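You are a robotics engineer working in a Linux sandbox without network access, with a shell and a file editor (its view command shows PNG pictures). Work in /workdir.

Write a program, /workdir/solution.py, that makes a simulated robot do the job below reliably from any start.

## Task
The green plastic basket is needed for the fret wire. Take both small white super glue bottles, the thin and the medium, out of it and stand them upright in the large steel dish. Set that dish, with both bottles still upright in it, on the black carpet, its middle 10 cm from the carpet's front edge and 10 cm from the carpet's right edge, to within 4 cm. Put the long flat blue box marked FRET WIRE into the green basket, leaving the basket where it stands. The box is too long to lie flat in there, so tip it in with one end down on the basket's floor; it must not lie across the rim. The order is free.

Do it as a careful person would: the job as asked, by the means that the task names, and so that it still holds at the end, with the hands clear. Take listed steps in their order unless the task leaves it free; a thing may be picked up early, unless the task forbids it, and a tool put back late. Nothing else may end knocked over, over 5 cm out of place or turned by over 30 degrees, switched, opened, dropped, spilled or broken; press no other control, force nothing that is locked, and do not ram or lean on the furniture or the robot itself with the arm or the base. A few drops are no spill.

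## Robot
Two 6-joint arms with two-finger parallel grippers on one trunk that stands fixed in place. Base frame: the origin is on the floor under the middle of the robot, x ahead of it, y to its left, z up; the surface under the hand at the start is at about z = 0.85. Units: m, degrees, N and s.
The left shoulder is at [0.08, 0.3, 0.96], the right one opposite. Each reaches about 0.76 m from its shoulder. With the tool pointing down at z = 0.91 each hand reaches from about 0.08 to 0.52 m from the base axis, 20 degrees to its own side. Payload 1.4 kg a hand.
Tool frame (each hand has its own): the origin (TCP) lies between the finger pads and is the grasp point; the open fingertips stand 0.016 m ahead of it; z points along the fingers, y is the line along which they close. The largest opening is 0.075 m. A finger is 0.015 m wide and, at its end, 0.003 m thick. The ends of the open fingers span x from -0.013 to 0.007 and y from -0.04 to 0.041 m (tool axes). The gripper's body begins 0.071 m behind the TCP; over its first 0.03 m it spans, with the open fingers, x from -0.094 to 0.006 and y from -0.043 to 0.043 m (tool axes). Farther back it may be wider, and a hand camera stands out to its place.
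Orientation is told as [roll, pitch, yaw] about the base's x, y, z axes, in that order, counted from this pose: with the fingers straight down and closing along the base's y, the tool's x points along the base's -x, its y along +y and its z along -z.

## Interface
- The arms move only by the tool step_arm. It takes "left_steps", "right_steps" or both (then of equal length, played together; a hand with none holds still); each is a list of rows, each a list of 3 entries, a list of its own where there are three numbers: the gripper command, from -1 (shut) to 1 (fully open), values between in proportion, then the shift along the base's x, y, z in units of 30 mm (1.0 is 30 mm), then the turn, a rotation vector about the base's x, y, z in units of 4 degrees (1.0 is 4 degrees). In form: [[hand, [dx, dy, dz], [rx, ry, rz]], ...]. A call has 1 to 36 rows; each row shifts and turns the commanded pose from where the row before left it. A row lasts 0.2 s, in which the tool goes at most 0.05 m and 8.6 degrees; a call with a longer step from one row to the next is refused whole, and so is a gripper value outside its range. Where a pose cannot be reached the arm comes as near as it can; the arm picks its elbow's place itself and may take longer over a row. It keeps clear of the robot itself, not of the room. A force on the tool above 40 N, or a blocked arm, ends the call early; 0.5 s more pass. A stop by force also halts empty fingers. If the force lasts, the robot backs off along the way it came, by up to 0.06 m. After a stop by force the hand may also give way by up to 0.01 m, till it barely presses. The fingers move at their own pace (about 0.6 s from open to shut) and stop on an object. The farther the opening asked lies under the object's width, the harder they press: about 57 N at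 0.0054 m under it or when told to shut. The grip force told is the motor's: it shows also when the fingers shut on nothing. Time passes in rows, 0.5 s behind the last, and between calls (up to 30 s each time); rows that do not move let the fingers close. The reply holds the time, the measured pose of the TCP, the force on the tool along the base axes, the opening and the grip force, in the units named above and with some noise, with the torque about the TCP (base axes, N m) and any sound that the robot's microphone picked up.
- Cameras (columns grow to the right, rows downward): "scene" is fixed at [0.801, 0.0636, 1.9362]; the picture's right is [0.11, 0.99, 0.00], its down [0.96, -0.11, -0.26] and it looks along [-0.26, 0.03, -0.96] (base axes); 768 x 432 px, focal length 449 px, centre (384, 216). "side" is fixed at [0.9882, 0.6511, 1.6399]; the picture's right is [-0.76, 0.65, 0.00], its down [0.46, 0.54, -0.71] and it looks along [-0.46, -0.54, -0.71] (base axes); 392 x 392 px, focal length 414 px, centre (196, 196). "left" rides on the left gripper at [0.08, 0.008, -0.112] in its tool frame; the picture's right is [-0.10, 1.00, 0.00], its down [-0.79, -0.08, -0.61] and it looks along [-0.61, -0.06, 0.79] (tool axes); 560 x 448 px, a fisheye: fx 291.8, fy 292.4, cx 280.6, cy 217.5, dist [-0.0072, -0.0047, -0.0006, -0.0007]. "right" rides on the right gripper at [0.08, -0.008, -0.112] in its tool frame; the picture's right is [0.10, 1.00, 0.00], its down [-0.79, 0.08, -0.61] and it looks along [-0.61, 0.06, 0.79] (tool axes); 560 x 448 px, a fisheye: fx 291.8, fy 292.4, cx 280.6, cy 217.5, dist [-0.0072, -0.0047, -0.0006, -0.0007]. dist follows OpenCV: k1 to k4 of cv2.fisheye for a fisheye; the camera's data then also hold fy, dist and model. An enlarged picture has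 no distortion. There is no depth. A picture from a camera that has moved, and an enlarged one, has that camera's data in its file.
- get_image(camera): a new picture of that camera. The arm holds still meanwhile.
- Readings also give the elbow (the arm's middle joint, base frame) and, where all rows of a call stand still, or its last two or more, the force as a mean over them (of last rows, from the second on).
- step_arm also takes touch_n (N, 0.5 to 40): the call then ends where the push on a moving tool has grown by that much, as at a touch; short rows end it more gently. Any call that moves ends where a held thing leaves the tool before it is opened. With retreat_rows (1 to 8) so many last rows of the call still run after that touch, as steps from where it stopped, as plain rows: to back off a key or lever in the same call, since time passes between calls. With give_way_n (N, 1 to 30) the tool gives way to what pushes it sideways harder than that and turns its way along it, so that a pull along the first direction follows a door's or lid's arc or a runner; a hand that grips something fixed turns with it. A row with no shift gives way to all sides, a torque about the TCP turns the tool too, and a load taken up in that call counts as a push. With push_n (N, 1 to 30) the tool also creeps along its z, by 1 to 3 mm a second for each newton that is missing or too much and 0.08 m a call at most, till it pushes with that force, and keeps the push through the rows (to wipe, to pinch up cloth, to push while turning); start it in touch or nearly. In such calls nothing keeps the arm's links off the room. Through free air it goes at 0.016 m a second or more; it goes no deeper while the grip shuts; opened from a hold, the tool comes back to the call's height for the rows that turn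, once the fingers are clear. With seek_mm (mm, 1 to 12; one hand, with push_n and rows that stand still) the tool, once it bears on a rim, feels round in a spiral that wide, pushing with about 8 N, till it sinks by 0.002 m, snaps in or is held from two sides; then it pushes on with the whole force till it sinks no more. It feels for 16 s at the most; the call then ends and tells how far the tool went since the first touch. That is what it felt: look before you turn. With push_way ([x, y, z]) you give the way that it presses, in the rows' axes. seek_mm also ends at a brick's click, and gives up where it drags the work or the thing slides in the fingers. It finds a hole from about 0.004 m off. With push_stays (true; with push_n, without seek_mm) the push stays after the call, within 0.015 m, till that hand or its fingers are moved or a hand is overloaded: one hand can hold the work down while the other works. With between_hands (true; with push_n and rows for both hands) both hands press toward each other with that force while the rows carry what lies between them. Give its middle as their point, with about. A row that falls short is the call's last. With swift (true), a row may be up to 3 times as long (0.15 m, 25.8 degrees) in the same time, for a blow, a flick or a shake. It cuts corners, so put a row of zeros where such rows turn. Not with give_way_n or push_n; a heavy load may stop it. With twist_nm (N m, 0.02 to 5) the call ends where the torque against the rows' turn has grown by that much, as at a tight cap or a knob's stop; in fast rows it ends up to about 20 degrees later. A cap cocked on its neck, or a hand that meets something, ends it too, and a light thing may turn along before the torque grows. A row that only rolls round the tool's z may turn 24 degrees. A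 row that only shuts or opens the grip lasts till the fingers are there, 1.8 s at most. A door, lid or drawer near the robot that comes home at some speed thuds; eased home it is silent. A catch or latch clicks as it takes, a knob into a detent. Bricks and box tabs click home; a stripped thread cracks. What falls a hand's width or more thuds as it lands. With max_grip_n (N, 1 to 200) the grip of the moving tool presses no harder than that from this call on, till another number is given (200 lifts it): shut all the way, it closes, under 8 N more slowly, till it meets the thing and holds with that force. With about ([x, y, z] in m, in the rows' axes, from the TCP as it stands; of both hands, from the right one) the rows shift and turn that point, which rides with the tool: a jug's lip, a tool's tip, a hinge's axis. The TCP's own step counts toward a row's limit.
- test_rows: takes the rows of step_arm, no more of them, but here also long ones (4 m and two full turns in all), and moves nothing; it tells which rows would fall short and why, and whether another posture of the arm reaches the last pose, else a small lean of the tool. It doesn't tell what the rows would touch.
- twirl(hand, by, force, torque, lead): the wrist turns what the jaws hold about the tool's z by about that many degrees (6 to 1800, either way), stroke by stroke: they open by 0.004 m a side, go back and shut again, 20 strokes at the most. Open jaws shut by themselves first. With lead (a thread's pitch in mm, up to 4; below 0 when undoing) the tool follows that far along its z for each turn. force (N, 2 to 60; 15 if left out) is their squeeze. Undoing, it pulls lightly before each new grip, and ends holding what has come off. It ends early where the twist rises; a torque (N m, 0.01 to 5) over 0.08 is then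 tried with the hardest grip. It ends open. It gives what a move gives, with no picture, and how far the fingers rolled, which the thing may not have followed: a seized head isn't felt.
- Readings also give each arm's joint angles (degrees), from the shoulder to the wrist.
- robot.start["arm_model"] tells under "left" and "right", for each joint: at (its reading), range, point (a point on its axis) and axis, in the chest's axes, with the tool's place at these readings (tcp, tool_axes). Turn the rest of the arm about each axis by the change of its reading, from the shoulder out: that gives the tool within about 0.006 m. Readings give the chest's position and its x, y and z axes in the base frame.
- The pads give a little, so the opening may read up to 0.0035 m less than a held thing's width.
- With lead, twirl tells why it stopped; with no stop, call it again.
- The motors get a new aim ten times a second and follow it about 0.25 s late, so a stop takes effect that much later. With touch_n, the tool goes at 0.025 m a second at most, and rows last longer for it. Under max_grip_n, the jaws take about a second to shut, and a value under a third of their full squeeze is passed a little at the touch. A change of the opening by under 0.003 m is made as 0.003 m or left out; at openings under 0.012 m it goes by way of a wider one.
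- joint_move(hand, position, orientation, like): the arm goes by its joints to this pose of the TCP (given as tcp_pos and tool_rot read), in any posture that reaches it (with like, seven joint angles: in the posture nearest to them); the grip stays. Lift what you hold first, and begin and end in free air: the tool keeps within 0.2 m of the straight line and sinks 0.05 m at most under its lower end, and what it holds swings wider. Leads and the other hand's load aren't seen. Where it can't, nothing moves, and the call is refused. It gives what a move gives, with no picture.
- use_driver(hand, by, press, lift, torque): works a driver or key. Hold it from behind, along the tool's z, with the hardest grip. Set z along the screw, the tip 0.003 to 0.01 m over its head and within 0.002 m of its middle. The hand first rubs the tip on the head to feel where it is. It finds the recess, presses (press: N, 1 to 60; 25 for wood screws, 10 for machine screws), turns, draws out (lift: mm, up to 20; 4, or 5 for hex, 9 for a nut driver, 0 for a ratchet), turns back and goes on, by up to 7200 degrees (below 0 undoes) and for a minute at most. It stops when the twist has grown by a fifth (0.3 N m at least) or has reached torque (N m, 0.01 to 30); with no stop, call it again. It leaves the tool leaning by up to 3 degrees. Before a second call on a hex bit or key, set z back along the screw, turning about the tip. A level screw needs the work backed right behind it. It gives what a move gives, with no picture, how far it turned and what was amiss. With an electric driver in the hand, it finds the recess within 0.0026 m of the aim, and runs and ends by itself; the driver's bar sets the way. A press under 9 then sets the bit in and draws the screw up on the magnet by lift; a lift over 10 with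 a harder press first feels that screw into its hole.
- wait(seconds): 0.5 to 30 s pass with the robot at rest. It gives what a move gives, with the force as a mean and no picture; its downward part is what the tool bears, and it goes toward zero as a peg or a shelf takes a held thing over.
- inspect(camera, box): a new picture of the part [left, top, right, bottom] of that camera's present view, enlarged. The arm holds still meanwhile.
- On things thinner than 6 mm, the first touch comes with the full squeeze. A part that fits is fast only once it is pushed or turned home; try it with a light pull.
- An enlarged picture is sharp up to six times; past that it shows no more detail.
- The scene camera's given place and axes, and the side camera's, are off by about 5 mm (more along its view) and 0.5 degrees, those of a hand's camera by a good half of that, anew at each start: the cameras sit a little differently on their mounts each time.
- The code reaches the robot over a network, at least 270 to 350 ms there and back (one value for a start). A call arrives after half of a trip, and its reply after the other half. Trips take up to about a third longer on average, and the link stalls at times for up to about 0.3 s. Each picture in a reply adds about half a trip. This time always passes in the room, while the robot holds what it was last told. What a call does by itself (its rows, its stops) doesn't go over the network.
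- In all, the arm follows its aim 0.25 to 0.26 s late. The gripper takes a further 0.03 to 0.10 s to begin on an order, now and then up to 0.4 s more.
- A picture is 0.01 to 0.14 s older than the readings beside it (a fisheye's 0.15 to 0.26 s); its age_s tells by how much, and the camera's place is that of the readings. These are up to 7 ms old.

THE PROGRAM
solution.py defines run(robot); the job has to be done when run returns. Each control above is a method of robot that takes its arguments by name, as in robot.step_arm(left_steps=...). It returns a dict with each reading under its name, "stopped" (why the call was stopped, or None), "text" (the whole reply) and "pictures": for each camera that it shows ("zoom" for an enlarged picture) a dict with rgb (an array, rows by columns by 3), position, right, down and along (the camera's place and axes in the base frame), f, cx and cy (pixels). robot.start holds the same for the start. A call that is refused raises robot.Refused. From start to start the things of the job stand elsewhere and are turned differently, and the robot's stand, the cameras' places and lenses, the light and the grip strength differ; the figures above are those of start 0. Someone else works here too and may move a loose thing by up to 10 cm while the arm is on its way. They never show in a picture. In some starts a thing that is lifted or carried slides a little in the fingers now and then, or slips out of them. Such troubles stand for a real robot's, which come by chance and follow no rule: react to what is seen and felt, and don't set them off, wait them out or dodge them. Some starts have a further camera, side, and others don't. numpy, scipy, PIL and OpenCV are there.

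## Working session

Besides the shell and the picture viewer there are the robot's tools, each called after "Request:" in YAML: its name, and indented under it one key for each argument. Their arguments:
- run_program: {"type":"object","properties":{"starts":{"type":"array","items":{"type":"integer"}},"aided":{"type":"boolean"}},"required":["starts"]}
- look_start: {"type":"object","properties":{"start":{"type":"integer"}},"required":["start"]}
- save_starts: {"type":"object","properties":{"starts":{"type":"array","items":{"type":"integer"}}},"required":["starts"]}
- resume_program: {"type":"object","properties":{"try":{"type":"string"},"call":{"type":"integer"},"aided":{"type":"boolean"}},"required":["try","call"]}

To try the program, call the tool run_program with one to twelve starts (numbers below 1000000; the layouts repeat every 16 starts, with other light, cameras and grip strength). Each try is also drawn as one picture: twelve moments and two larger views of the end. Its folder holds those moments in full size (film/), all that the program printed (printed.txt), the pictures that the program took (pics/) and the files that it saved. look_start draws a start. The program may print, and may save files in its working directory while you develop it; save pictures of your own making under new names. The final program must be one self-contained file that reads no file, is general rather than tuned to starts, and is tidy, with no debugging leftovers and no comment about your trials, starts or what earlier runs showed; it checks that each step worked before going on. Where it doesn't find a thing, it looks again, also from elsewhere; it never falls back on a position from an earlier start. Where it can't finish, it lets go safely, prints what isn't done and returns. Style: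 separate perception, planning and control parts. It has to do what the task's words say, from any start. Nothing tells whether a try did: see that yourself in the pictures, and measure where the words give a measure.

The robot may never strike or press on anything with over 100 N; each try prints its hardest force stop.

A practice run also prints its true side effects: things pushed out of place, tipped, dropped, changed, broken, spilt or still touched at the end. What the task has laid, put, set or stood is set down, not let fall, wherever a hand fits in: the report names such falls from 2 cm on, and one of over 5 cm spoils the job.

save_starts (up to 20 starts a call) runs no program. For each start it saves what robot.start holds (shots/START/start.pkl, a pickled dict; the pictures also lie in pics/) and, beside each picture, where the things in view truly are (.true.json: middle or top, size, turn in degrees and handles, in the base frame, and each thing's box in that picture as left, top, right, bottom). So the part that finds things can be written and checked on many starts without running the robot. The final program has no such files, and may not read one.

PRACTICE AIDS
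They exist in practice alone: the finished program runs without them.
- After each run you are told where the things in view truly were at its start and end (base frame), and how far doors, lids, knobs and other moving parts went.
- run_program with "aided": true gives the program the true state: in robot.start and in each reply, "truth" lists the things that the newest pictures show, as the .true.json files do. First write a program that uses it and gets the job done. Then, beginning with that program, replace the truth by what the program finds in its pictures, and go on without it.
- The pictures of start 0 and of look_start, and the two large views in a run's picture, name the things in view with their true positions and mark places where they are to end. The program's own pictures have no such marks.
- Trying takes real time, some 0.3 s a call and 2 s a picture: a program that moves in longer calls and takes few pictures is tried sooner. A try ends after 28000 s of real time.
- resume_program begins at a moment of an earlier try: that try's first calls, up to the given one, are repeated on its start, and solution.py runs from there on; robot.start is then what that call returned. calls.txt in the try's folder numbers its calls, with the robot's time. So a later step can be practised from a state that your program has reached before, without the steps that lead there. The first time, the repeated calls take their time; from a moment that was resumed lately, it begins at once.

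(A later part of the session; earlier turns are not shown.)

```bash
cd /workdir && cat dev/parts/e_task.py
```

```text
# ======================================================================================
# The job: look, choose the next step, carry it out, and look again
# ======================================================================================

GOAL_TOLERANCE = 0.032
MOST_STEPS = 22
MOST_STAGINGS = 4


@dataclass
class Handling:
    """How a kind of thing is taken and let go."""

    approach: Callable
    force: float
    widths: tuple
    release: tuple
    sag: float = 0.0

    def fits(self, width):
        return self.widths[0] < width < self.widths[1]


HANDLING = {
    Bottle: Handling(bottle_approach, 15, (0.022, 0.0295), (0.037, BOTTLE_OPENING)),
    Dish: Handling(dish_approach, 40, (0.0015, 0.008), (0.015, DISH_OPENING), sag=0.014),
    Box: Handling(box_approach, 25, (0.045, 0.0512), (BOX_RELEASE_OPENING,)),
}


def undone(room):
    """The parts of the job that a room shows are still to be done."""
    basket, dish, box = room.one(Basket), room.one(Dish), room.one(Box)
    checks = {
        "both bottles upright in the dish": dish and sum(bottle.stands_in(dish) for bottle in room.all(Bottle)) == 2,
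        "the dish at its place on the carpet": dish and length(dish.xy - room.carpet.goal[:2]) < GOAL_TOLERANCE,
        "the box tipped into the basket": box and basket and box.tipped_into(basket),
    }
    return [name for name, done in checks.items() if not done]


class Chooser:
    """Chooses the thing to move next, and the plan for it."""

    def __init__(self, arms, room, bare, stagings):
        self.arms, self.room, self.bare, self.stagings = arms, room, bare, stagings
        self.basket, self.dish, self.box = (room.one(kind) for kind in (Basket, Dish, Box))
        self.waiting = [bottle for bottle in room.all(Bottle) if not (self.dish and bottle.stands_in(self.dish))]

    def next_step(self):
        return self.dish and self.dish_step() or self.box and self.basket and self.box_step()

    def dish_step(self):
        """The next step toward a filled dish at its goal."""
        room, dish = self.room, self.dish
        if not self.waiting and length(dish.xy - room.carpet.goal[:2]) < GOAL_TOLERANCE:
            return None
        carry = self.filled_dish_plan()
        if not self.waiting:
            return carry and (dish, carry)
        if len(room.group(dish)) == 1 and not self.stagings:
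            filling = filling_merit(self.arms, room, self.waiting, dish.pose.pos[None])[0]
            merit = carry.merit + filling if carry else -np.inf
            staging = merit < -2.5 and self.staging_plan(room, EMPTY_CAUTION)
            if staging and staging.merit - 0.3 > merit:
                return dish, staging
        fallen = [bottle for bottle in self.waiting if bottle in room.group(dish)]
        step = self.rescue_step(fallen) if fallen else self.filling_step()
        staging = not step and self.staging_plan(room, FILLED_CAUTION)
        return (dish, staging) if staging else step

    def staging_plan(self, room, caution):
        """A move of the dish to a place that suits the rest of the job better."""
        if self.stagings >= MOST_STAGINGS:
            return None
        return plan_dish_staging(self.arms, room, self.dish, self.bare, caution)

    def filled_dish_plan(self):
        """Where the dish goes once it is filled: straight to its goal, or to a place between."""
        room = self.room.without(*self.waiting)
        direct = plan_dish_to_goal(self.arms, room, self.dish)
        between = (direct is None or direct.merit < -4) and self.staging_plan(room, FILLED_CAUTION)
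        return best_of([direct, between and replace(between, merit=between.merit - 1)])

    def bottle_step(self, bottle, directly=True):
        """Into the dish if that goes well, else by way of a bare place."""
        spots = spot_merits(self.arms, self.room, self.dish, len(self.waiting) > 1)
        plan = plan_bottle(self.arms, self.room, bottle, self.dish, spots) if directly else None
        if plan is None or plan.merit < spots.max() - 6:
            plan = best_of([plan, plan_bottle_relay(self.arms, self.room, bottle, self.dish, spots, self.bare)])
        return plan and (bottle, plan)

    def filling_step(self):
        def ease(order):
            return order[0].upright, filling_merits(self.arms, self.room, order, self.dish.pose.pos[None])[0]

        steps = (self.bottle_step(bottle) for bottle in max(permutations(self.waiting), key=ease))
        return next(filter(None, steps), None)

    def rescue_step(self, fallen):
        """Take up a bottle that has fallen over in the dish, or first the one that stands in its way."""
        steps = [self.bottle_step(bottle, directly=len(fallen) == 1) for bottle in fallen]
        step = max(filter(None, steps), key=lambda step: step[1].merit, default=None)
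        for bottle in self.room.all(Bottle):
            if bottle not in self.waiting and (not step or hindrance(self.arms, self.room, fallen[0], bottle) > 4):
                return self.bottle_step(bottle, directly=False) or step
        return step

    def box_step(self):
        room, box, basket = self.room, self.box, self.basket
        if box.tipped_into(basket) or any(bottle in room.group(basket) for bottle in self.waiting):
            return None
        plan = plan_box(self.arms, room, box, basket)
        if plan is None or plan.merit < -6:
            plan = best_of([plan, plan_box_relay(self.arms, room, box, basket, self.bare)])
        return plan and (box, plan)


class Job:
    def __init__(self, robot):
        self.eyes, self.calibration = Eyes(robot), Calibration()
        self.arms = {side: Arm(robot, side, self.calibration) for side in ("left", "right")}
        self.room = Room(None, [])
        self.bare = np.zeros((0, 3))
        self.stagings = 0
        self.setbacks_in_a_row = 0

    # ---- looking ---------------------------------------------------------------------

    def park(self):
        for arm in self.arms.values():
            for _ in range(3):
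                with suppress(Setback):
                    if not arm.parked:
                        arm.travel(self.room, None, speed=0.16)
                    break
                arm.lift(0.05)

    def viewpoints(self):
        """The cameras in the order in which they are tried; a hand's is first held over the bench."""
        yield from (camera for camera in ("scene", "side", "scene") if camera in self.eyes.balances)
        for side, arm in self.arms.items():
            arm.travel(self.room, Pose([0.34, arm.kin.base[Y] / 2, 1.08], turn(Y, -10 * DEG) @ TOOL_DOWN))
            yield side
            self.park()

    def survey(self):
        """With the arms out of the way, find everything anew."""
        self.park()
        room = Room(self.room.carpet, [])
        for camera in self.viewpoints():
            overview = self.eyes.overview(camera)
            room = self.eyes.search(camera, overview, room)
            if camera == "scene" and room.one(Dish):
                self.bare = bare_places(overview, room.carpet, room.one(Dish))
            if room.complete:
                break
        self.room = room

    def sees(self, arm, target, load=None):
        """Whether the hand's camera sees target at its place; if so, the hand's errors are learnt from that.

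        A greater offset than the hand's errors explain means that the target has been moved.
        """
        view = self.eyes.hand_view(arm.side, arm.reading, arm.width, load)
        spread = self.calibration.spread(arm)
        seen, quality = measure_hand(view, arm.reading, arm.tool, np.clip(1.4 * spread, *SEARCH_SPREADS),
                                     self.room.group(target), self.room.vessels)
        explained = min(0.008 + 2.6 * spread[:3].max(), 0.03 + 0.007 * self.setbacks_in_a_row)
        if quality < 0.5 or length(seen.pos - arm.tool.pos) > explained:
            return False
        self.calibration.learn(arm, seen)
        return True

    def align(self, arm, target, load=None):
        if not self.sees(arm, target, load):
            raise Setback(f"the {target.NAME} is not where it was seen")

    # ---- taking, carrying and setting down -------------------------------------------

    def take(self, arm, thing, plan):
        """Go to a thing, looking at it on the way until nothing is left to correct, and grip it."""
        handling, tool = HANDLING[type(thing)], plan.start @ plan.grip
        far, near = handling.approach(tool)
        arm.open(plan.opening)
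        arm.travel(self.room, far)
        self.align(arm, thing)
        arm.settle(near)
        for _ in range(3):
            believed = arm.tool
            self.align(arm, thing)
            steady = length(arm.tool.pos - believed.pos) < 0.004
            arm.settle(near)
            if steady:
                break
        if isinstance(thing, Box) and thing.flat:
            arm.lower_onto(tool)
        else:
            arm.settle(tool, 0.04)
        arm.shut(handling.force)
        if not handling.fits(arm.width):
            arm.open(plan.opening)
            arm.glide(near, far)
            raise Setback(f"the fingers missed the {thing.NAME}")

    def carry_bottle(self, arm, plan):
        load, dish = in_hand(Bottle, plan.grip), self.room.one(Dish)
        high, low = bottle_descent(plan.goal @ plan.grip)
        arm.travel(self.room, high, load, speed=0.1)
        if dish.encloses(plan.goal.pos):
            self.align(arm, dish, load)
        arm.glide(high, low)
        return plan.grip

    def carry_dish(self, arm, plan):
        tools = plan.route @ plan.grip
        arm.settle(tools[0], 0.025)
        arm.carry(tools)
        return plan.grip

    def carry_box(self, arm, plan):
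        basket = self.room.one(Basket)
        arm.travel(self.room, box_descent(plan.goal @ plan.grip), in_hand(Box, plan.grip), speed=0.1)
        grip, quality = measure_grip(self.eyes.hand_view(arm.side, arm.reading, arm.width), arm.reading, Box, plan.grip)
        if quality < LIKELY or arm.kin.reach(plan.goal @ grip, box_descent(plan.goal @ grip)) < -3 * DEG:
            raise Setback("the box has slid in the fingers")
        if basket.encloses(plan.goal.pos) and not self.sees(arm, basket, in_hand(Box, grip)):
            if not self.eyes.confirms(basket):
                raise Setback("the basket is not where it was seen")
        arm.settle(box_descent(plan.goal @ grip))
        return grip

    def let_go(self, arm, handling):
        for opening in handling.release:
            arm.open(opening)
        far, near = handling.approach(arm.tool)
        if arm.reaches(line(arm.tool, near, far)):
            arm.glide(near, far)
        else:
            arm.lift(0.09, 0.05)

    def put_back(self, arm, kind, plan, height):
        """Set a thing, which may now hang lower in the fingers, down where it was taken, or the dish near its goal."""
        above = (plan.start @ plan.grip).shifted(height * UP)
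        if kind is Dish:
            tools = plan.route @ plan.grip
            apart = length((tools.pos - arm.tool.pos)[:, :2])
            if apart[-1] < 0.03:
                above = arm.tool
            else:
                arm.carry(tools[apart.argmin()::-1])
        elif length((arm.tool.pos - above.pos)[:2]) > 0.015:
            above = above.shifted(0.05 * UP)
            arm.travel(self.room, above, in_hand(kind, plan.grip.shifted(0.05 * UP)), speed=0.06)
        else:
            above = above.shifted(vec(0, 0, arm.tool.pos[Z] - above.pos[Z]))
        arm.feel_down(above, height + 0.08, HANDLING[kind].sag)

    def move(self, thing, plan):
        """Carry out a transfer; if that fails with the thing in hand, put it back."""
        arm, kind, handling = self.arms[plan.side], type(thing), HANDLING[type(thing)]
        riding = self.room.group(thing) if kind is Dish else [thing]
        height = DISH_CARRY_HEIGHT if kind is Dish else lift_height(self.room, thing)
        if kind is Box and self.room.one(Basket).encloses(plan.goal.pos):
            self.preview(arm, plan)
        self.take(arm, thing, plan)
        self.room, moved = self.room.without(*riding), Pose()
        try:
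            if kind is not Dish:
                arm.lift(height)
            grip = {Bottle: self.carry_bottle, Dish: self.carry_dish, Box: self.carry_box}[kind](arm, plan)
            if not handling.fits(arm.width):
                raise Setback(f"the {thing.NAME} has slid in the fingers")
            arm.lower_onto(plan.goal @ grip, handling.sag)
            moved = plan.goal @ plan.start.inverse()
            self.let_go(arm, handling)
        except Setback:
            held = arm.holds()
            if held:
                self.put_back(arm, kind, plan, height)
            moved = Pose(vec(*((arm.tool @ plan.grip.inverse()).pos - plan.start.pos)[:2]))
            if held:
                self.let_go(arm, handling)
            raise
        finally:
            self.room = self.room.plus(*(type(rider)(moved @ rider.pose) for rider in riding))

    def preview(self, arm, plan):
        """Look at the basket from where the box will be held over it, as the box will hide most of it."""
        arm.open(plan.opening)
        arm.travel(self.room, box_descent(plan.goal @ plan.grip))
        self.align(arm, self.room.one(Basket))

    def withdraw(self):
        """After a setback, lower whatever is still held until it is borne, and lift the hand clear."""
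        for arm in self.arms.values():
            if arm.holds():
                with suppress(Setback):
                    arm.feel_down(arm.tool, 0.2, HANDLING[Dish].sag)
                with suppress(Setback):
                    arm.open(min(arm.width + 0.012, FULL_OPENING))
            if not arm.parked:
                with suppress(Setback):
                    arm.lift(0.08, 0.05)

    # ---- the round of work -----------------------------------------------------------

    def attempt(self, thing, plan):
        """Make a move; after a setback, trust the calibration less and prefer another grip."""
        arm, earlier = self.arms[plan.side], copy(self.calibration)
        try:
            self.move(thing, plan)
            self.setbacks_in_a_row = 0
            self.stagings += isinstance(thing, Dish) and length(plan.goal.pos - self.room.carpet.goal) > GOAL_TOLERANCE
        except Setback as setback:
            print(f"Setback: {setback}.")
            arm.nominal.shunned.append(arm.kin.joints(plan.start @ plan.grip))
            self.withdraw()
            self.calibration.doubt(earlier)
            self.setbacks_in_a_row += 1

    def choose(self):
        arms = {side: arm.kin for side, arm in self.arms.items()}
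        return Chooser(arms, self.room, self.bare, self.stagings).next_step()

    def work(self):
        for arm in self.arms.values():
            arm.lift(0.12, 0.11)
        self.survey()
        for _ in range(MOST_STEPS):
            step = self.choose()
            if not step:
                break
            self.attempt(*step)
            self.survey()


def run(robot):
    job = Job(robot)
    try:
        job.work()
    except (Setback, robot.Refused) as setback:
        print(f"Giving up: {setback}.")
        with suppress(robot.Refused):
            job.withdraw()
    left = undone(job.room)
    print("Not done: " + "; ".join(left) + "." if left else "The job is done.")
```

```bash
cd /workdir && cat dev/parts/b2_finding.py
```

```text
# ---- finding things on the bench -----------------------------------------------------

MAP_STEP = 0.004
BENCH_MAP = vec(*np.meshgrid(np.arange(0.24, 0.9, MAP_STEP), np.arange(-0.64, 0.76, MAP_STEP), indexing="ij"), BENCH_Z)
SURE, LIKELY = 0.75, 0.6


@dataclass
class Find:
    thing: object = None
    score: float = -np.inf
    quality: float = 0.0


def best_find(finds):
    return max(finds, key=lambda find: find.score, default=Find())


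def colour_map(view, colour, height=0.0):
    """A colour class laid out over the bench, as if it all lay at this height."""
    return view.sample(view.colour(colour) * view.free, view.project(BENCH_MAP + height * UP))


def peaks(heights, places, count):
    """The places of a map's highest peaks."""
    tops = (heights == ndimage.maximum_filter(heights, 13)) & (heights > 0)
    return places[tops][np.argsort(-heights[tops])[:count]]


def patches(view, colour, height, size, count):
    """The places where patches of a colour, of about this size, stand out the most."""
    share = colour_map(view, colour, height)
    near, wide = (ndimage.gaussian_filter(share, width / MAP_STEP) for width in (size / 3, size))
    return peaks(near - wide - 0.03, BENCH_MAP, count)


def around(place, reach, step, yaws=(0.0,), tips=(0.0,)):
    """Rows of x, y, yaw and tipping angle that cover the ground round a place."""
    offsets = np.arange(-reach, reach + step / 2, step)
    return np.column_stack(grid(place[X] + offsets, place[Y] + offsets, yaws, tips))


def resting(kind, values, floor):
    """A thing that stands at x, y and yaw and is then tipped up about its -x edge."""
    x, y, yaw, tip = np.moveaxis(values, -1, 0)
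    half = Pose([kind.LENGTH / 2, 0, 0])
    edge = Pose(vec(x, y), turn(Z, yaw)) @ half.inverse()
    return kind(edge.shifted(vec(0, 0, floor(edge.pos))) @ Pose(rot=turn(Y, -tip)) @ half)


def locate(view, kind, starts, floor, vessels=(), blur=0.002, tipping=False):
    """Fit a thing that rests on the floor, from many starts; unless tipping, each keeps its slope."""
    if not len(starts):
        return Find()
    fit = Fit(lambda values: [(view, resting(kind, values, floor), view.camera, vessels)],
              [0.01, 0.01, 0.15, 0.15 if tipping else 1e-6])
    values, score = fit.best(starts, blur, 10 if tipping else 4)
    return Find(resting(kind, values, floor), score, fit.traces(values)[0].quality(0.001 + 0.008 * kind.LENGTH))


def possible(kind, starts, room, propped):
    """The starts at which a thing would not reach into another and, if so asked, lean on one."""
    if len(starts) > 4000:
        return np.vstack([possible(kind, part, room, propped) for part in np.array_split(starts, 2)])
    poses = resting(kind, starts, room.floor).pose
    gap = room.clearance(poses.shifted(0.002 * UP), kind.BALLS, ground=False)
    if propped:
        raised = kind.BALLS[:, X if kind is Box else Z] > (-0.04 if kind is Box else 0.025)
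        gap = np.where(room.clearance(poses, kind.BALLS[raised], ground=False) < 0.007, gap, -1)
    return starts[gap > -0.004]


def find_carpet(view):
    def corner(values):
        x, y, yaw = np.moveaxis(values, -1, 0)
        return Carpet(Pose(vec(x, y, BENCH_Z + CARPET_THICKNESS), turn(Z, yaw)))

    fit = Fit(lambda values: [(view, corner(values), view.camera, ())], [0.02, 0.02, 0.1])
    starts = grid(np.arange(0.36, 0.85, 0.014), np.arange(-0.55, 0.55, 0.014), np.arange(-24, 25, 6) * DEG)
    values, score = fit.best(np.column_stack(starts), 0.008)
    return Find(corner(values), score, fit.traces(values)[0].quality(0.003))


def basket_spots(view):
    return patches(view, "green", 0.04, 0.14, 2)


def dish_spots(view):
    places = BENCH_MAP[::2, ::2]
    scores = [Trace(view, Dish(Pose(row)), view.camera).score(0.004) for row in places]
    return peaks(np.array(scores), places, 3)


def box_spots(view):
    return patches(view, "blue", 0.02, 0.12, 2)


def bottle_spots(view, room):
    places = patches(view, "pale", 0.014, 0.04, 30)
    for thing in room.things:
        places = places[thing.distance(places + 0.014 * UP) > 0.012]
    return places[:6]


def find_basket(view, room, place):
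    return locate(view, Basket, around(place, 0.04, 0.005, np.arange(0, 180, 6) * DEG), room.carpet.ground, blur=0.003)


def find_dish(view, room, place):
    return locate(view, Dish, around(place, 0.018, 0.003), room.carpet.ground)


def find_box(view, room, place):
    """The box lies flat, slopes up on something or lies across the basket's rim."""
    headings = np.arange(0, 360, 5) * DEG
    starts = around(place, 0.056, 0.004, headings[:36])
    flat = locate(view, Box, possible(Box, starts, room, False), room.floor, room.vessels, 0.003)
    if not any(length(thing.xy - place[:2]) < 0.17 for thing in room.things):
        return flat
    starts = around(place, 0.084, 0.006, headings[::2], np.arange(12, 56, 6) * DEG)
    sloped = locate(view, Box, possible(Box, starts, room, True), room.floor, room.vessels, 0.003, tipping=True)
    finds = [flat, sloped]
    for vessel in room.vessels:
        if length(vessel.xy - place[:2]) < 0.09:
            top = vessel.pose.pos[Z] + vessel.HEIGHT
            finds.append(locate(view, Box, around(vessel.xy, 0.048, 0.004, headings[:36]), lambda _: top, blur=0.003))
    return best_find(finds)


def find_standing_bottle(view, room, place):
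    return locate(view, Bottle, possible(Bottle, around(place, 0.06, 0.003), room, False), room.floor, room.vessels)


def find_bottle(view, room, place):
    """A bottle stands, lies or leans on something."""
    headings = np.arange(0, 360, 10) * DEG
    lying = possible(Bottle, around(place, 0.09, 0.006, headings, [90 * DEG]), room, False)
    leaning = possible(Bottle, around(place, 0.078, 0.006, headings, np.arange(20, 85, 8) * DEG), room, True)
    return best_find([find_standing_bottle(view, room, place),
                      locate(view, Bottle, lying, room.floor, room.vessels, 0.003),
                      locate(view, Bottle, leaning, room.floor, room.vessels, 0.003, tipping=True)])


def bare_places(view, carpet, dish):
    """Places where there is room for the dish, wholly on the bench or wholly on the carpet."""
    depth = carpet.depth(BENCH_MAP)
    plain = np.where(depth > 0, colour_map(view, "dark"), colour_map(view, "wood"))
    plain = (ndimage.gaussian_filter(plain, 1.5) > 0.6) | (abs(depth) < 0.008)
    plain |= length(BENCH_MAP[..., :2] - dish.xy) < Dish.RIM_RADIUS + 0.018
    free = ndimage.distance_transform_edt(np.pad(plain, 1))[1:-1, 1:-1] * MAP_STEP
    usable = ((free > Dish.RIM_RADIUS + 0.014) & (abs(depth) > Dish.FOOT_RADIUS + 0.008))[::6, ::6]
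    places = BENCH_MAP[::6, ::6][usable]
    return vec(places[:, X], places[:, Y], carpet.ground(places))


# ---- the hand's own camera -----------------------------------------------------------

SEARCH_SPREADS = np.array([[0.007, 0.007, 0.005, 0.04, 0.04, 0.04], [0.018, 0.018, 0.01, 0.06, 0.06, 0.06]])


def ball_hull(shape):
    """Points whose hull holds a shape of balls."""
    return np.vstack([shape[:, :3] + np.outer(shape[:, 3], way) for way in np.vstack([np.eye(3), -np.eye(3)])])


def scatter(spread, count):
    return np.random.default_rng(0).normal(size=(count, len(spread))) * spread


def measure_hand(view, reading, expected, spread, things, vessels):
    """The tool's true pose, from where its camera sees things whose places are known.

    Returns that pose and how clearly the first of the things shows.
    """
    mount = reading.inverse() @ view.camera

    def arrange(values):
        camera = expected.nudged(values) @ mount
        return [(view, thing, camera, [vessel for vessel in vessels if vessel is not thing]) for thing in things]

    fit = Fit(arrange, spread, np.zeros(6))
    values, _ = fit.best(scatter(spread, 4000), 0.004, 6)
    return expected.nudged(values), fit.traces(values)[0].quality()


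def measure_grip(view, reading, kind, grip):
    """The tool's pose on a held thing, which may have slid or swung between the pads."""
    def held(values):
        return Pose(values[..., :3], turn(Y, values[..., 3])) @ grip.inverse()

    spread = np.array([0.01, 0.002, 0.006, 0.2])
    fit = Fit(lambda values: [(view, kind(reading @ held(values)), view.camera, ())], spread, np.zeros(4))
    values, _ = fit.best(scatter(spread, 2000), 0.002)
    return held(values).inverse(), fit.traces(values)[0].quality()


class Eyes:
    """Takes pictures and finds the things in them."""

    SEARCHES = ((Basket, basket_spots, find_basket), (Dish, dish_spots, find_dish), (Box, box_spots, find_box))

    def __init__(self, robot):
        self.robot = robot
        self.balances = {name: View(picture).bench_balance() for name, picture in robot.start["pictures"].items()}

    def overview(self, camera):
        return View(self.robot.get_image(camera=camera)["pictures"][camera], self.balances[camera])

    def hand_view(self, side, reading, opening, load=None):
        """The hand camera's view, without the hand itself and the balls of its load."""
        view, fingers = self.overview(side), Hand.fingers(opening)
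        hidden = [ball_hull(fingers[fingers[:, Y] < 0]), ball_hull(fingers[fingers[:, Y] > 0]), Hand.BODY_CORNERS]
        for points in hidden + ([] if load is None else [ball_hull(load)]):
            view.hide(reading.place(points), 5)
        return view

    def close_up(self, camera, overview, place):
        """An enlarged view of the ground round a place."""
        centre, half = overview.project(place + 0.03 * UP), 0.125 * overview.scale(place)
        height, width = overview.free.shape
        corners = np.array([centre.real, centre.imag]) + [[-half], [half]]
        box = np.clip(corners, 0, [width, height]).astype(int)
        if "dist" in overview.picture or np.diff(box, axis=0).min() < 20:
            return overview
        return View(self.robot.inspect(camera=camera, box=box.ravel().tolist())["pictures"]["zoom"], overview.balance)

    def confirms(self, thing):
        """Whether a fixed camera sees enough of a thing, partly hidden as it may be, at its place."""
        for camera in [name for name in ("scene", "side") if name in self.balances]:
            view = self.close_up(camera, self.overview(camera), thing.pose.pos)
            starts = around(thing.pose.pos, 0.006 if camera == "scene" else 0.018, 0.003, [thing.pose.yaw])
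            found = locate(view, type(thing), starts, lambda _: thing.pose.pos[Z])
            if found.quality > 0.4:
                return True
        return False

    def search(self, camera, overview, room):
        """The room with those of its missing things added that this camera shows."""
        if room.carpet is None:
            found = find_carpet(overview)
            if found.quality < LIKELY:
                return room
            room = Room(found.thing, [])
        views = {}
        for kind, spots, find in self.SEARCHES:
            for place in spots(overview) if room.one(kind) is None else ():
                view = self.close_up(camera, overview, place)
                found = find(view, room, place)
                if found.quality > (0.5 if kind is Basket else LIKELY):
                    near = [thing for thing in room.all(Box, Bottle) if length(thing.xy - found.thing.xy) < 0.18]
                    room, views[found.thing] = room.without(*near).plus(found.thing), view
                    break

        def add_bottles(room, view, place, find, least):
            while len(room.all(Bottle)) < 2:
                found = find(view, room, place)
                if found.quality < least:
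                    break
                room = room.plus(found.thing)
            return room

        for find, least in ((find_standing_bottle, SURE), (find_bottle, LIKELY)):
            for vessel in room.vessels:
                if len(room.all(Bottle)) < 2:
                    views[vessel] = views.get(vessel) or self.close_up(camera, overview, vessel.pose.pos)
                    room = add_bottles(room, views[vessel], vessel.pose.pos, find, least)
        for place in bottle_spots(overview, room):
            if len(room.all(Bottle)) < 2:
                room = add_bottles(room, self.close_up(camera, overview, place), place, find_bottle, LIKELY)
        return room
```

```bash
cd /workdir && cat dev/parts/d_control.py; cat dev/wrap.py
```

```text
# ======================================================================================
# Control: calibrating and moving the soft arms, gripping and setting down
# ======================================================================================

class Setback(Exception):
    """A step did not go as planned; the job looks again and plans anew."""


class Calibration:
    """A Kalman filter that learns, from the hand cameras, how the arms differ from their readings.

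    An arm's twelve errors are the sum of a part that both arms share, as the scene camera is off,
    of the arm's own part, and of a passing part that holds for the present posture alone.
    """

    SHARED = np.array([0.015, 0.015, 0.004] + [0.0] * 9)
    OWN = np.append([0.005] * 3 + [0.004] * 3, np.radians([0.7, 0.3, 0.3, 2.5, 2.8, 2.5]))
    PASSING = np.append([0.004, 0.004, 0.003] + [0.0] * 6, np.radians([1.2, 1.2, 1.8]))
    UNKNOWN = np.diag(np.concatenate([SHARED, OWN, OWN, PASSING]) ** 2)
    NOISE = np.diag(np.array([0.001] * 3 + [0.015] * 3) ** 2)

    def __init__(self):
        self.values, self.covariance = np.zeros(48), self.UNKNOWN

    @staticmethod
    def parts(side):
        return np.kron([1, side == "left", side == "right", 1], np.eye(12))

    def errors(self, side):
        return self.parts(side) @ self.values

    def slopes(self, arm):
        """How the tool's pose changes with each of the filter's values."""
        changed = [arm.nominal.adjusted(errors) for errors in self.errors(arm.side) + 1e-5 * np.eye(12)]
        moves = np.column_stack([arm.tool.nudge_to(kin.tool(arm.joints)) for kin in changed])
        return 1e5 * moves @ self.parts(arm.side)

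    def spread(self, arm):
        """How uncertain the tool's pose is, along and about each axis."""
        slopes = self.slopes(arm)
        return np.sqrt(np.diag(slopes @ self.covariance @ slopes.T))

    def learn(self, arm, seen):
        slopes = self.slopes(arm)
        gain = self.covariance @ slopes.T @ np.linalg.inv(slopes @ self.covariance @ slopes.T + self.NOISE)
        self.values = self.values + gain @ arm.tool.nudge_to(seen)
        self.covariance = self.covariance - gain @ slopes @ self.covariance

    def leave_posture(self):
        lasting = np.arange(48) < 36
        self.values = self.values * lasting
        self.covariance = self.covariance * np.outer(lasting, lasting) + self.UNKNOWN * ~lasting

    def doubt(self, earlier):
        """Forget what was learnt since an earlier state, and trust that one less."""
        self.values, self.covariance = earlier.values, earlier.covariance + 0.3 * self.UNKNOWN


class Arm:
    """One arm. Its joints trail their aim by a band of friction, so the aim is led by as much."""

    FRICTION_BAND = np.radians([0.22, 0.7, 0.35, 0.25, 0.33, 0.25])
    ROW_SECONDS, ROW_UNITS, MOST_ROWS = 0.2, np.array([0.03] * 3 + [4 * DEG] * 3), 36
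    TURN_SPEED = 24 * DEG
    BORNE = 0.009

    def __init__(self, robot, side, calibration):
        self.robot, self.side, self.calibration = robot, side, calibration
        self.nominal = Kinematics(robot.start["arm_model"][side], np.array(robot.start["chest position"]))
        self.read(robot.start)
        self.opening = self.width
        self.aim = self.joints
        self.lead = np.zeros(6)

    def read(self, reply):
        turned = Rotation.from_euler("xyz", reply[f"{self.side}_tool_rot"], degrees=True)
        self.reading = Pose(reply[f"{self.side}_tcp_pos"], turned.as_matrix() @ TOOL_DOWN)
        self.joints = self.nominal.joints(self.reading)
        self.width = reply[f"{self.side}_grip_width"]

    @property
    def kin(self):
        """The kinematics of the true arm, as far as its errors are known."""
        return self.nominal.adjusted(self.calibration.errors(self.side))

    @property
    def tool(self):
        return self.kin.tool(self.joints)

    @property
    def parked(self):
        return abs(self.joints - self.nominal.parked).max() < 5 * DEG

    def reaches(self, tools):
        miss = tools.nudge_to(self.kin.tool(self.kin.nearest(tools)))
        return length(miss[..., :3]).max() < 0.015 and length(miss[..., 3:]).max() < 12 * DEG

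    def joints_for(self, tools):
        if not self.reaches(tools):
            raise Setback(f"the {self.side} arm cannot reach the pose")
        return self.kin.nearest(tools)

    def send(self, steps, **options):
        command = float(np.clip(2 * self.opening / FULL_OPENING - 1, -1, 1))
        rows = [[command, row[:3], row[3:]] for row in (steps / self.ROW_UNITS).tolist()]
        reply = self.robot.step_arm(**{f"{self.side}_steps": rows}, **options)
        self.read(reply)
        if reply["stopped"]:
            self.aim = self.joints + self.lead
            raise Setback(f"the {self.side} arm {reply['stopped']}")

    def follow(self, path, speed, pressing=False):
        """Run along a path of joint angles, starting and ending gently.

        While pressing on something, the arm's falling short is not taken for an error of aim.
        """
        def steps_along(joints):
            tools = self.nominal.tool(joints)
            return tools[:-1].nudge_to(tools[1:])

        steps = steps_along(path)
        seconds = np.maximum(length(steps[:, :3]) / speed, length(steps[:, 3:]) / self.TURN_SPEED)
        seconds = np.append(0, np.cumsum(seconds + 1e-6))
        share = np.linspace(0, 1, int(seconds[-1] / self.ROW_SECONDS) + 3)
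        moments = seconds[-1] * (share - 0.4 * np.sin(2 * np.pi * share) / (2 * np.pi))
        wanted = np.column_stack([np.interp(moments, seconds, angles) for angles in path.T])
        aims, leads = [self.aim], [self.lead]
        for before, after in zip(wanted, wanted[1:]):
            leads.append(np.clip(leads[-1] + 4 * (after - before), -self.FRICTION_BAND, self.FRICTION_BAND))
            aims.append(np.clip(after + leads[-1], *self.nominal.limits.T))
        steps = steps_along(np.array(aims))
        for first in range(0, len(steps), self.MOST_ROWS):
            last = min(first + self.MOST_ROWS, len(steps))
            self.aim, self.lead = aims[last], leads[last]
            self.send(steps[first:last])
        if not pressing:
            self.aim = self.aim + 0.5 * (self.joints + self.lead - self.aim)

    def trace(self, tools, speed):
        """Run through an array of tool poses."""
        self.follow(np.vstack([self.joints, self.joints_for(tools)[1:]]), speed)

    def glide(self, *stops, speed=0.05):
        """Go in straight lines through tool poses."""
        self.trace(line(self.tool, *stops), speed)

    def carry(self, tools):
        """Run through poses piece by piece, so that the sag under a load is made up for on the way."""
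        for first in range(0, len(tools.pos) - 1, 6):
            self.trace(tools[first:first + 7], 0.05)

    def settle(self, target, speed=0.06):
        """Glide to a pose, and correct what the friction and the weight of a load leave over."""
        for _ in range(4):
            self.glide(target, speed=speed)
            miss = length(self.tool.pos - target.pos)
            if miss < 0.0025:
                break
            if miss > 0.025 and self.opening > 0:
                raise Setback(f"the {self.side} arm is held back")

    def travel(self, room, end, load=None, speed=0.12):
        """Go through free air to a tool pose, or with None to the parking place; load is the balls of what is held."""
        self.calibration.leave_posture()
        shape = Hand.shape(max(self.width, self.opening))
        if load is not None:
            shape = np.vstack([shape, load])
        joints = self.nominal.parked if end is None else self.joints_for(end)
        path = free_path(self.kin, room, shape, self.joints, joints)
        if path is None:
            raise Setback(f"the {self.side} arm finds no clear way")
        self.follow(path, speed)

    def lift(self, height, speed=0.07):
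        self.follow(self.kin.lift(self.joints, height), speed)

    def open(self, opening):
        self.opening = opening
        self.send(np.zeros((1, 6)))

    def shut(self, force):
        self.opening = 0.0
        self.send(np.zeros((2, 6)), max_grip_n=force)

    def holds(self):
        """Whether there is something between the shut fingers, once they have come to rest."""
        if self.opening == 0:
            with suppress(Setback):
                self.send(np.zeros((5, 6)))
        return self.opening == 0 and self.width > 0.0015

    def feel_down(self, start, deepest, sag=0.0):
        """Go down from the pose start in small steps until something bears the hand.

        The arm then falls short of its aim: by its friction, and by the sag that a load had caused.
        """
        wanted = self.joints
        for depth in np.arange(0.008, deepest + sag, 0.004):
            below = start.shifted(-depth * UP)
            path = joint_line(wanted, self.joints_for(below))
            self.follow(path, 0.02, pressing=True)
            wanted = path[-1]
            if self.tool.pos[Z] - below.pos[Z] > self.BORNE + sag:
                eased = 0.7 * self.BORNE / (self.BORNE + sag)
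                self.follow(joint_line(wanted, wanted + eased * (self.joints - wanted)), 0.02, pressing=True)
                self.aim = self.joints + self.lead
                return
        raise Setback(f"the {self.side} hand feels no ground")

    def lower_onto(self, target, sag=0.0):
        """Lower the tool to target and on, until something bears it."""
        above = target.shifted(0.014 * UP)
        self.settle(above, speed=0.04)
        self.feel_down(above, 0.044, sag)




# ---------------- dev wrapper ----------------
import pickle, time, sys, builtins
np.set_printoptions(precision=3, suppress=True, linewidth=200)
LOG = []
_dbg = open('debug.txt', 'w'); _steps = open('steps.txt', 'w')
def print(*a, **k):
    builtins.print(*a, **k, file=_dbg, flush=True)
    if str(a[0]).startswith(('Setback', 'Giving', 'Not done', 'The job')): builtins.print(str(a[0])[:90])
BAL = {}
def _brief(truth):
    return ' | '.join(f"{t['name'][:4]} {t['centre']} y{t['yaw']:.0f} t{t['tilt']}" for t in truth or [] if 'centre' in t and any(n in t['name'] for n in ('glue bottle', 'steel', 'battery box', 'fret'))).replace(', ', ' ')
class Spy:
    def __init__(s, robot): s.r = robot; s.start = robot.start; s.Refused = robot.Refused; s.tag = ''; s.n = 0; s.last = None
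    def step_arm(s, **k):
        s.n += 1; r = s.r.step_arm(**k); side = 'left' if 'left_steps' in k else 'right'; s.last = r.get('truth')
        f = sys._getframe(1); names = []
        while f and f.f_code.co_name not in ('work', 'run'):
            if f.f_code.co_name not in ('send', 'follow', 'trace', 'g', 'glide'): names.append(f.f_code.co_name)
            f = f.f_back
        builtins.print(s.n, side[0], '<'.join(names[:3]), len(k[side + '_steps']), 't%.0f' % r['time_s'], np.array(r[side + '_tcp_pos']), 'w%.4f' % r[side + '_grip_width'], 'F', np.array(r[side + '_force']).round(0), (r['stopped'] or '')[:70], '#', _brief(s.last), file=_steps, flush=True)
        if r['stopped']: print('   STOP call', s.n, '<'.join(names[:3]), r['stopped'][:75], 'w', r[side + '_grip_width'])
        return r
    def keep(s, reply, name, **k):
        p = dict(reply['pictures'][name]); p['rgb'] = cv2.imencode('.png', p['rgb'])[1]
        LOG.append(dict(tag=s.tag, camera=name, pic=p, truth=reply.get('truth'), call=s.n, **k)); return reply
    def get_image(s, camera): s.n += 1; return s.keep(s.r.get_image(camera=camera), camera)
    def inspect(s, camera, box): s.n += 1; return s.keep(s.r.inspect(camera=camera, box=box), 'zoom')
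    def truth(s, tag):
        if s.last: print('   TRUE', tag, _brief(s.last))
def _wrap(cls, name, before=None, after=None):
    f = getattr(cls, name) if cls else globals()[name]
    def g(*a, **k):
        if before: before(*a, **k)
        r = f(*a, **k)
        if after: after(r, *a, **k)
        return r
    setattr(cls, name, g) if cls else globals().__setitem__(name, g)
def _told(r, job):
    print('SURVEY call', SPY.n, ' '.join('%s%s%s' % (t.NAME[:3], t.xy, '' if t.pose.rot[2, 2] > .999 else 't%.0f' % np.degrees(np.arccos(t.pose.rot[2, 2]))) for t in job.room.things), 'goal', job.room.carpet.goal[:2])
    LOG.append(dict(tag='room', camera='', bare=job.bare, errors=job.calibration.values, things=[(type(t).__name__, np.array(t.pose.pos), np.array(t.pose.rot)) for t in job.room.things + [job.room.carpet]]))
    for e in LOG[::-1]:
        if e['camera'] == 'scene':
            if e['truth']: print('   TRUE', _brief(e['truth']))
            break
def _plan(step, job):
    if not step: return
    thing, plan = step; a = plan.start @ plan.grip; b = plan.goal @ plan.grip; k = job.arms[plan.side].kin
    print('PLAN', thing.NAME, plan.side, 'merit %.2f' % plan.merit, 'open', plan.opening, 'tilt %.0f' % np.degrees(np.arccos(-a.rot[2, 2])), np.degrees(k.joints(a)).round(), '->', plan.goal.pos, 't%.0f' % np.degrees(np.arccos(min(1, plan.goal.rot[2, 2]))), np.degrees(k.joints(b)).round(), '' if plan.route is None else 'top %.3f' % plan.route.pos[:, 2].max(), 'cpu %.0f' % time.process_time())
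_seen = {}
def _measured(r, view, reading, expected, spread, things, vessels): _seen.update(r=r, d=expected.nudge_to(r[0]), spread=spread)
def _aligned(r, job, arm, target, *a, **k):
    e = arm.reading.nudge_to(_seen['r'][0])
    print('   align', target.NAME, 'ok' if r else 'NO', (e[:3] * 1000).round(), np.degrees(e[3:]).round(1), 'change %.1f' % (1000 * length(_seen['d'][:3])), 'q %.2f' % _seen['r'][1], 'left %.1f' % (1000 * length(arm.tool.pos - _seen['r'][0].pos)))
    LOG[-1].update(tag='align ' + target.NAME, reading=(np.array(arm.reading.pos), np.array(arm.reading.rot)), width=arm.width, side=arm.side, ok=r,
                   error=(e[:3], e[3:]), things=[(type(t).__name__, np.array(t.pose.pos), np.array(t.pose.rot)) for t in job.room.things])
def _gripped(r, view, reading, kind, grip):
    d = grip.inverse().nudge_to(r[0].inverse()); print('   grip', (d[:3] * 1000).round(1), np.degrees(d[4]).round(1), 'q %.2f' % r[1])
_wrap(Job, 'survey', lambda j: setattr(SPY, 'tag', 'survey'), _told)
_wrap(Job, 'work', lambda j: BAL.update(j.eyes.balances))
_wrap(Job, 'choose', None, _plan)
_wrap(Job, 'sees', None, _aligned)
_wrap(None, 'measure_hand', None, _measured)
_wrap(None, 'measure_grip', None, _gripped)
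_wrap(Eyes, 'confirms', None, lambda r, *a: print('   confirms', r))
_wrap(Arm, 'shut', None, lambda r, a, f: (print('   width', a.width), SPY.truth('shut')))
_wrap(Arm, 'feel_down', lambda a, *x, **k: a.opening == 0 and SPY.truth('above'), lambda r, a, s, *x, **k: (print('   borne at %.4f' % (a.tool.pos[2] - s.pos[2] + .014)), a.opening == 0 and SPY.truth('down')))
_wrap(Job, 'withdraw', lambda j: SPY.truth('setback'))
_wrap(Job, 'put_back', lambda j, a, *x: print('   PUT BACK', repr(sys.exc_info()[1])[:80], a.width))
_run = run
def run(robot):
    global SPY
    SPY = Spy(robot)
    try: _run(SPY)
    finally:
        LOG.append(dict(tag='end', camera='', balances=BAL))
        pickle.dump(LOG, open('log.pkl', 'wb'))
```

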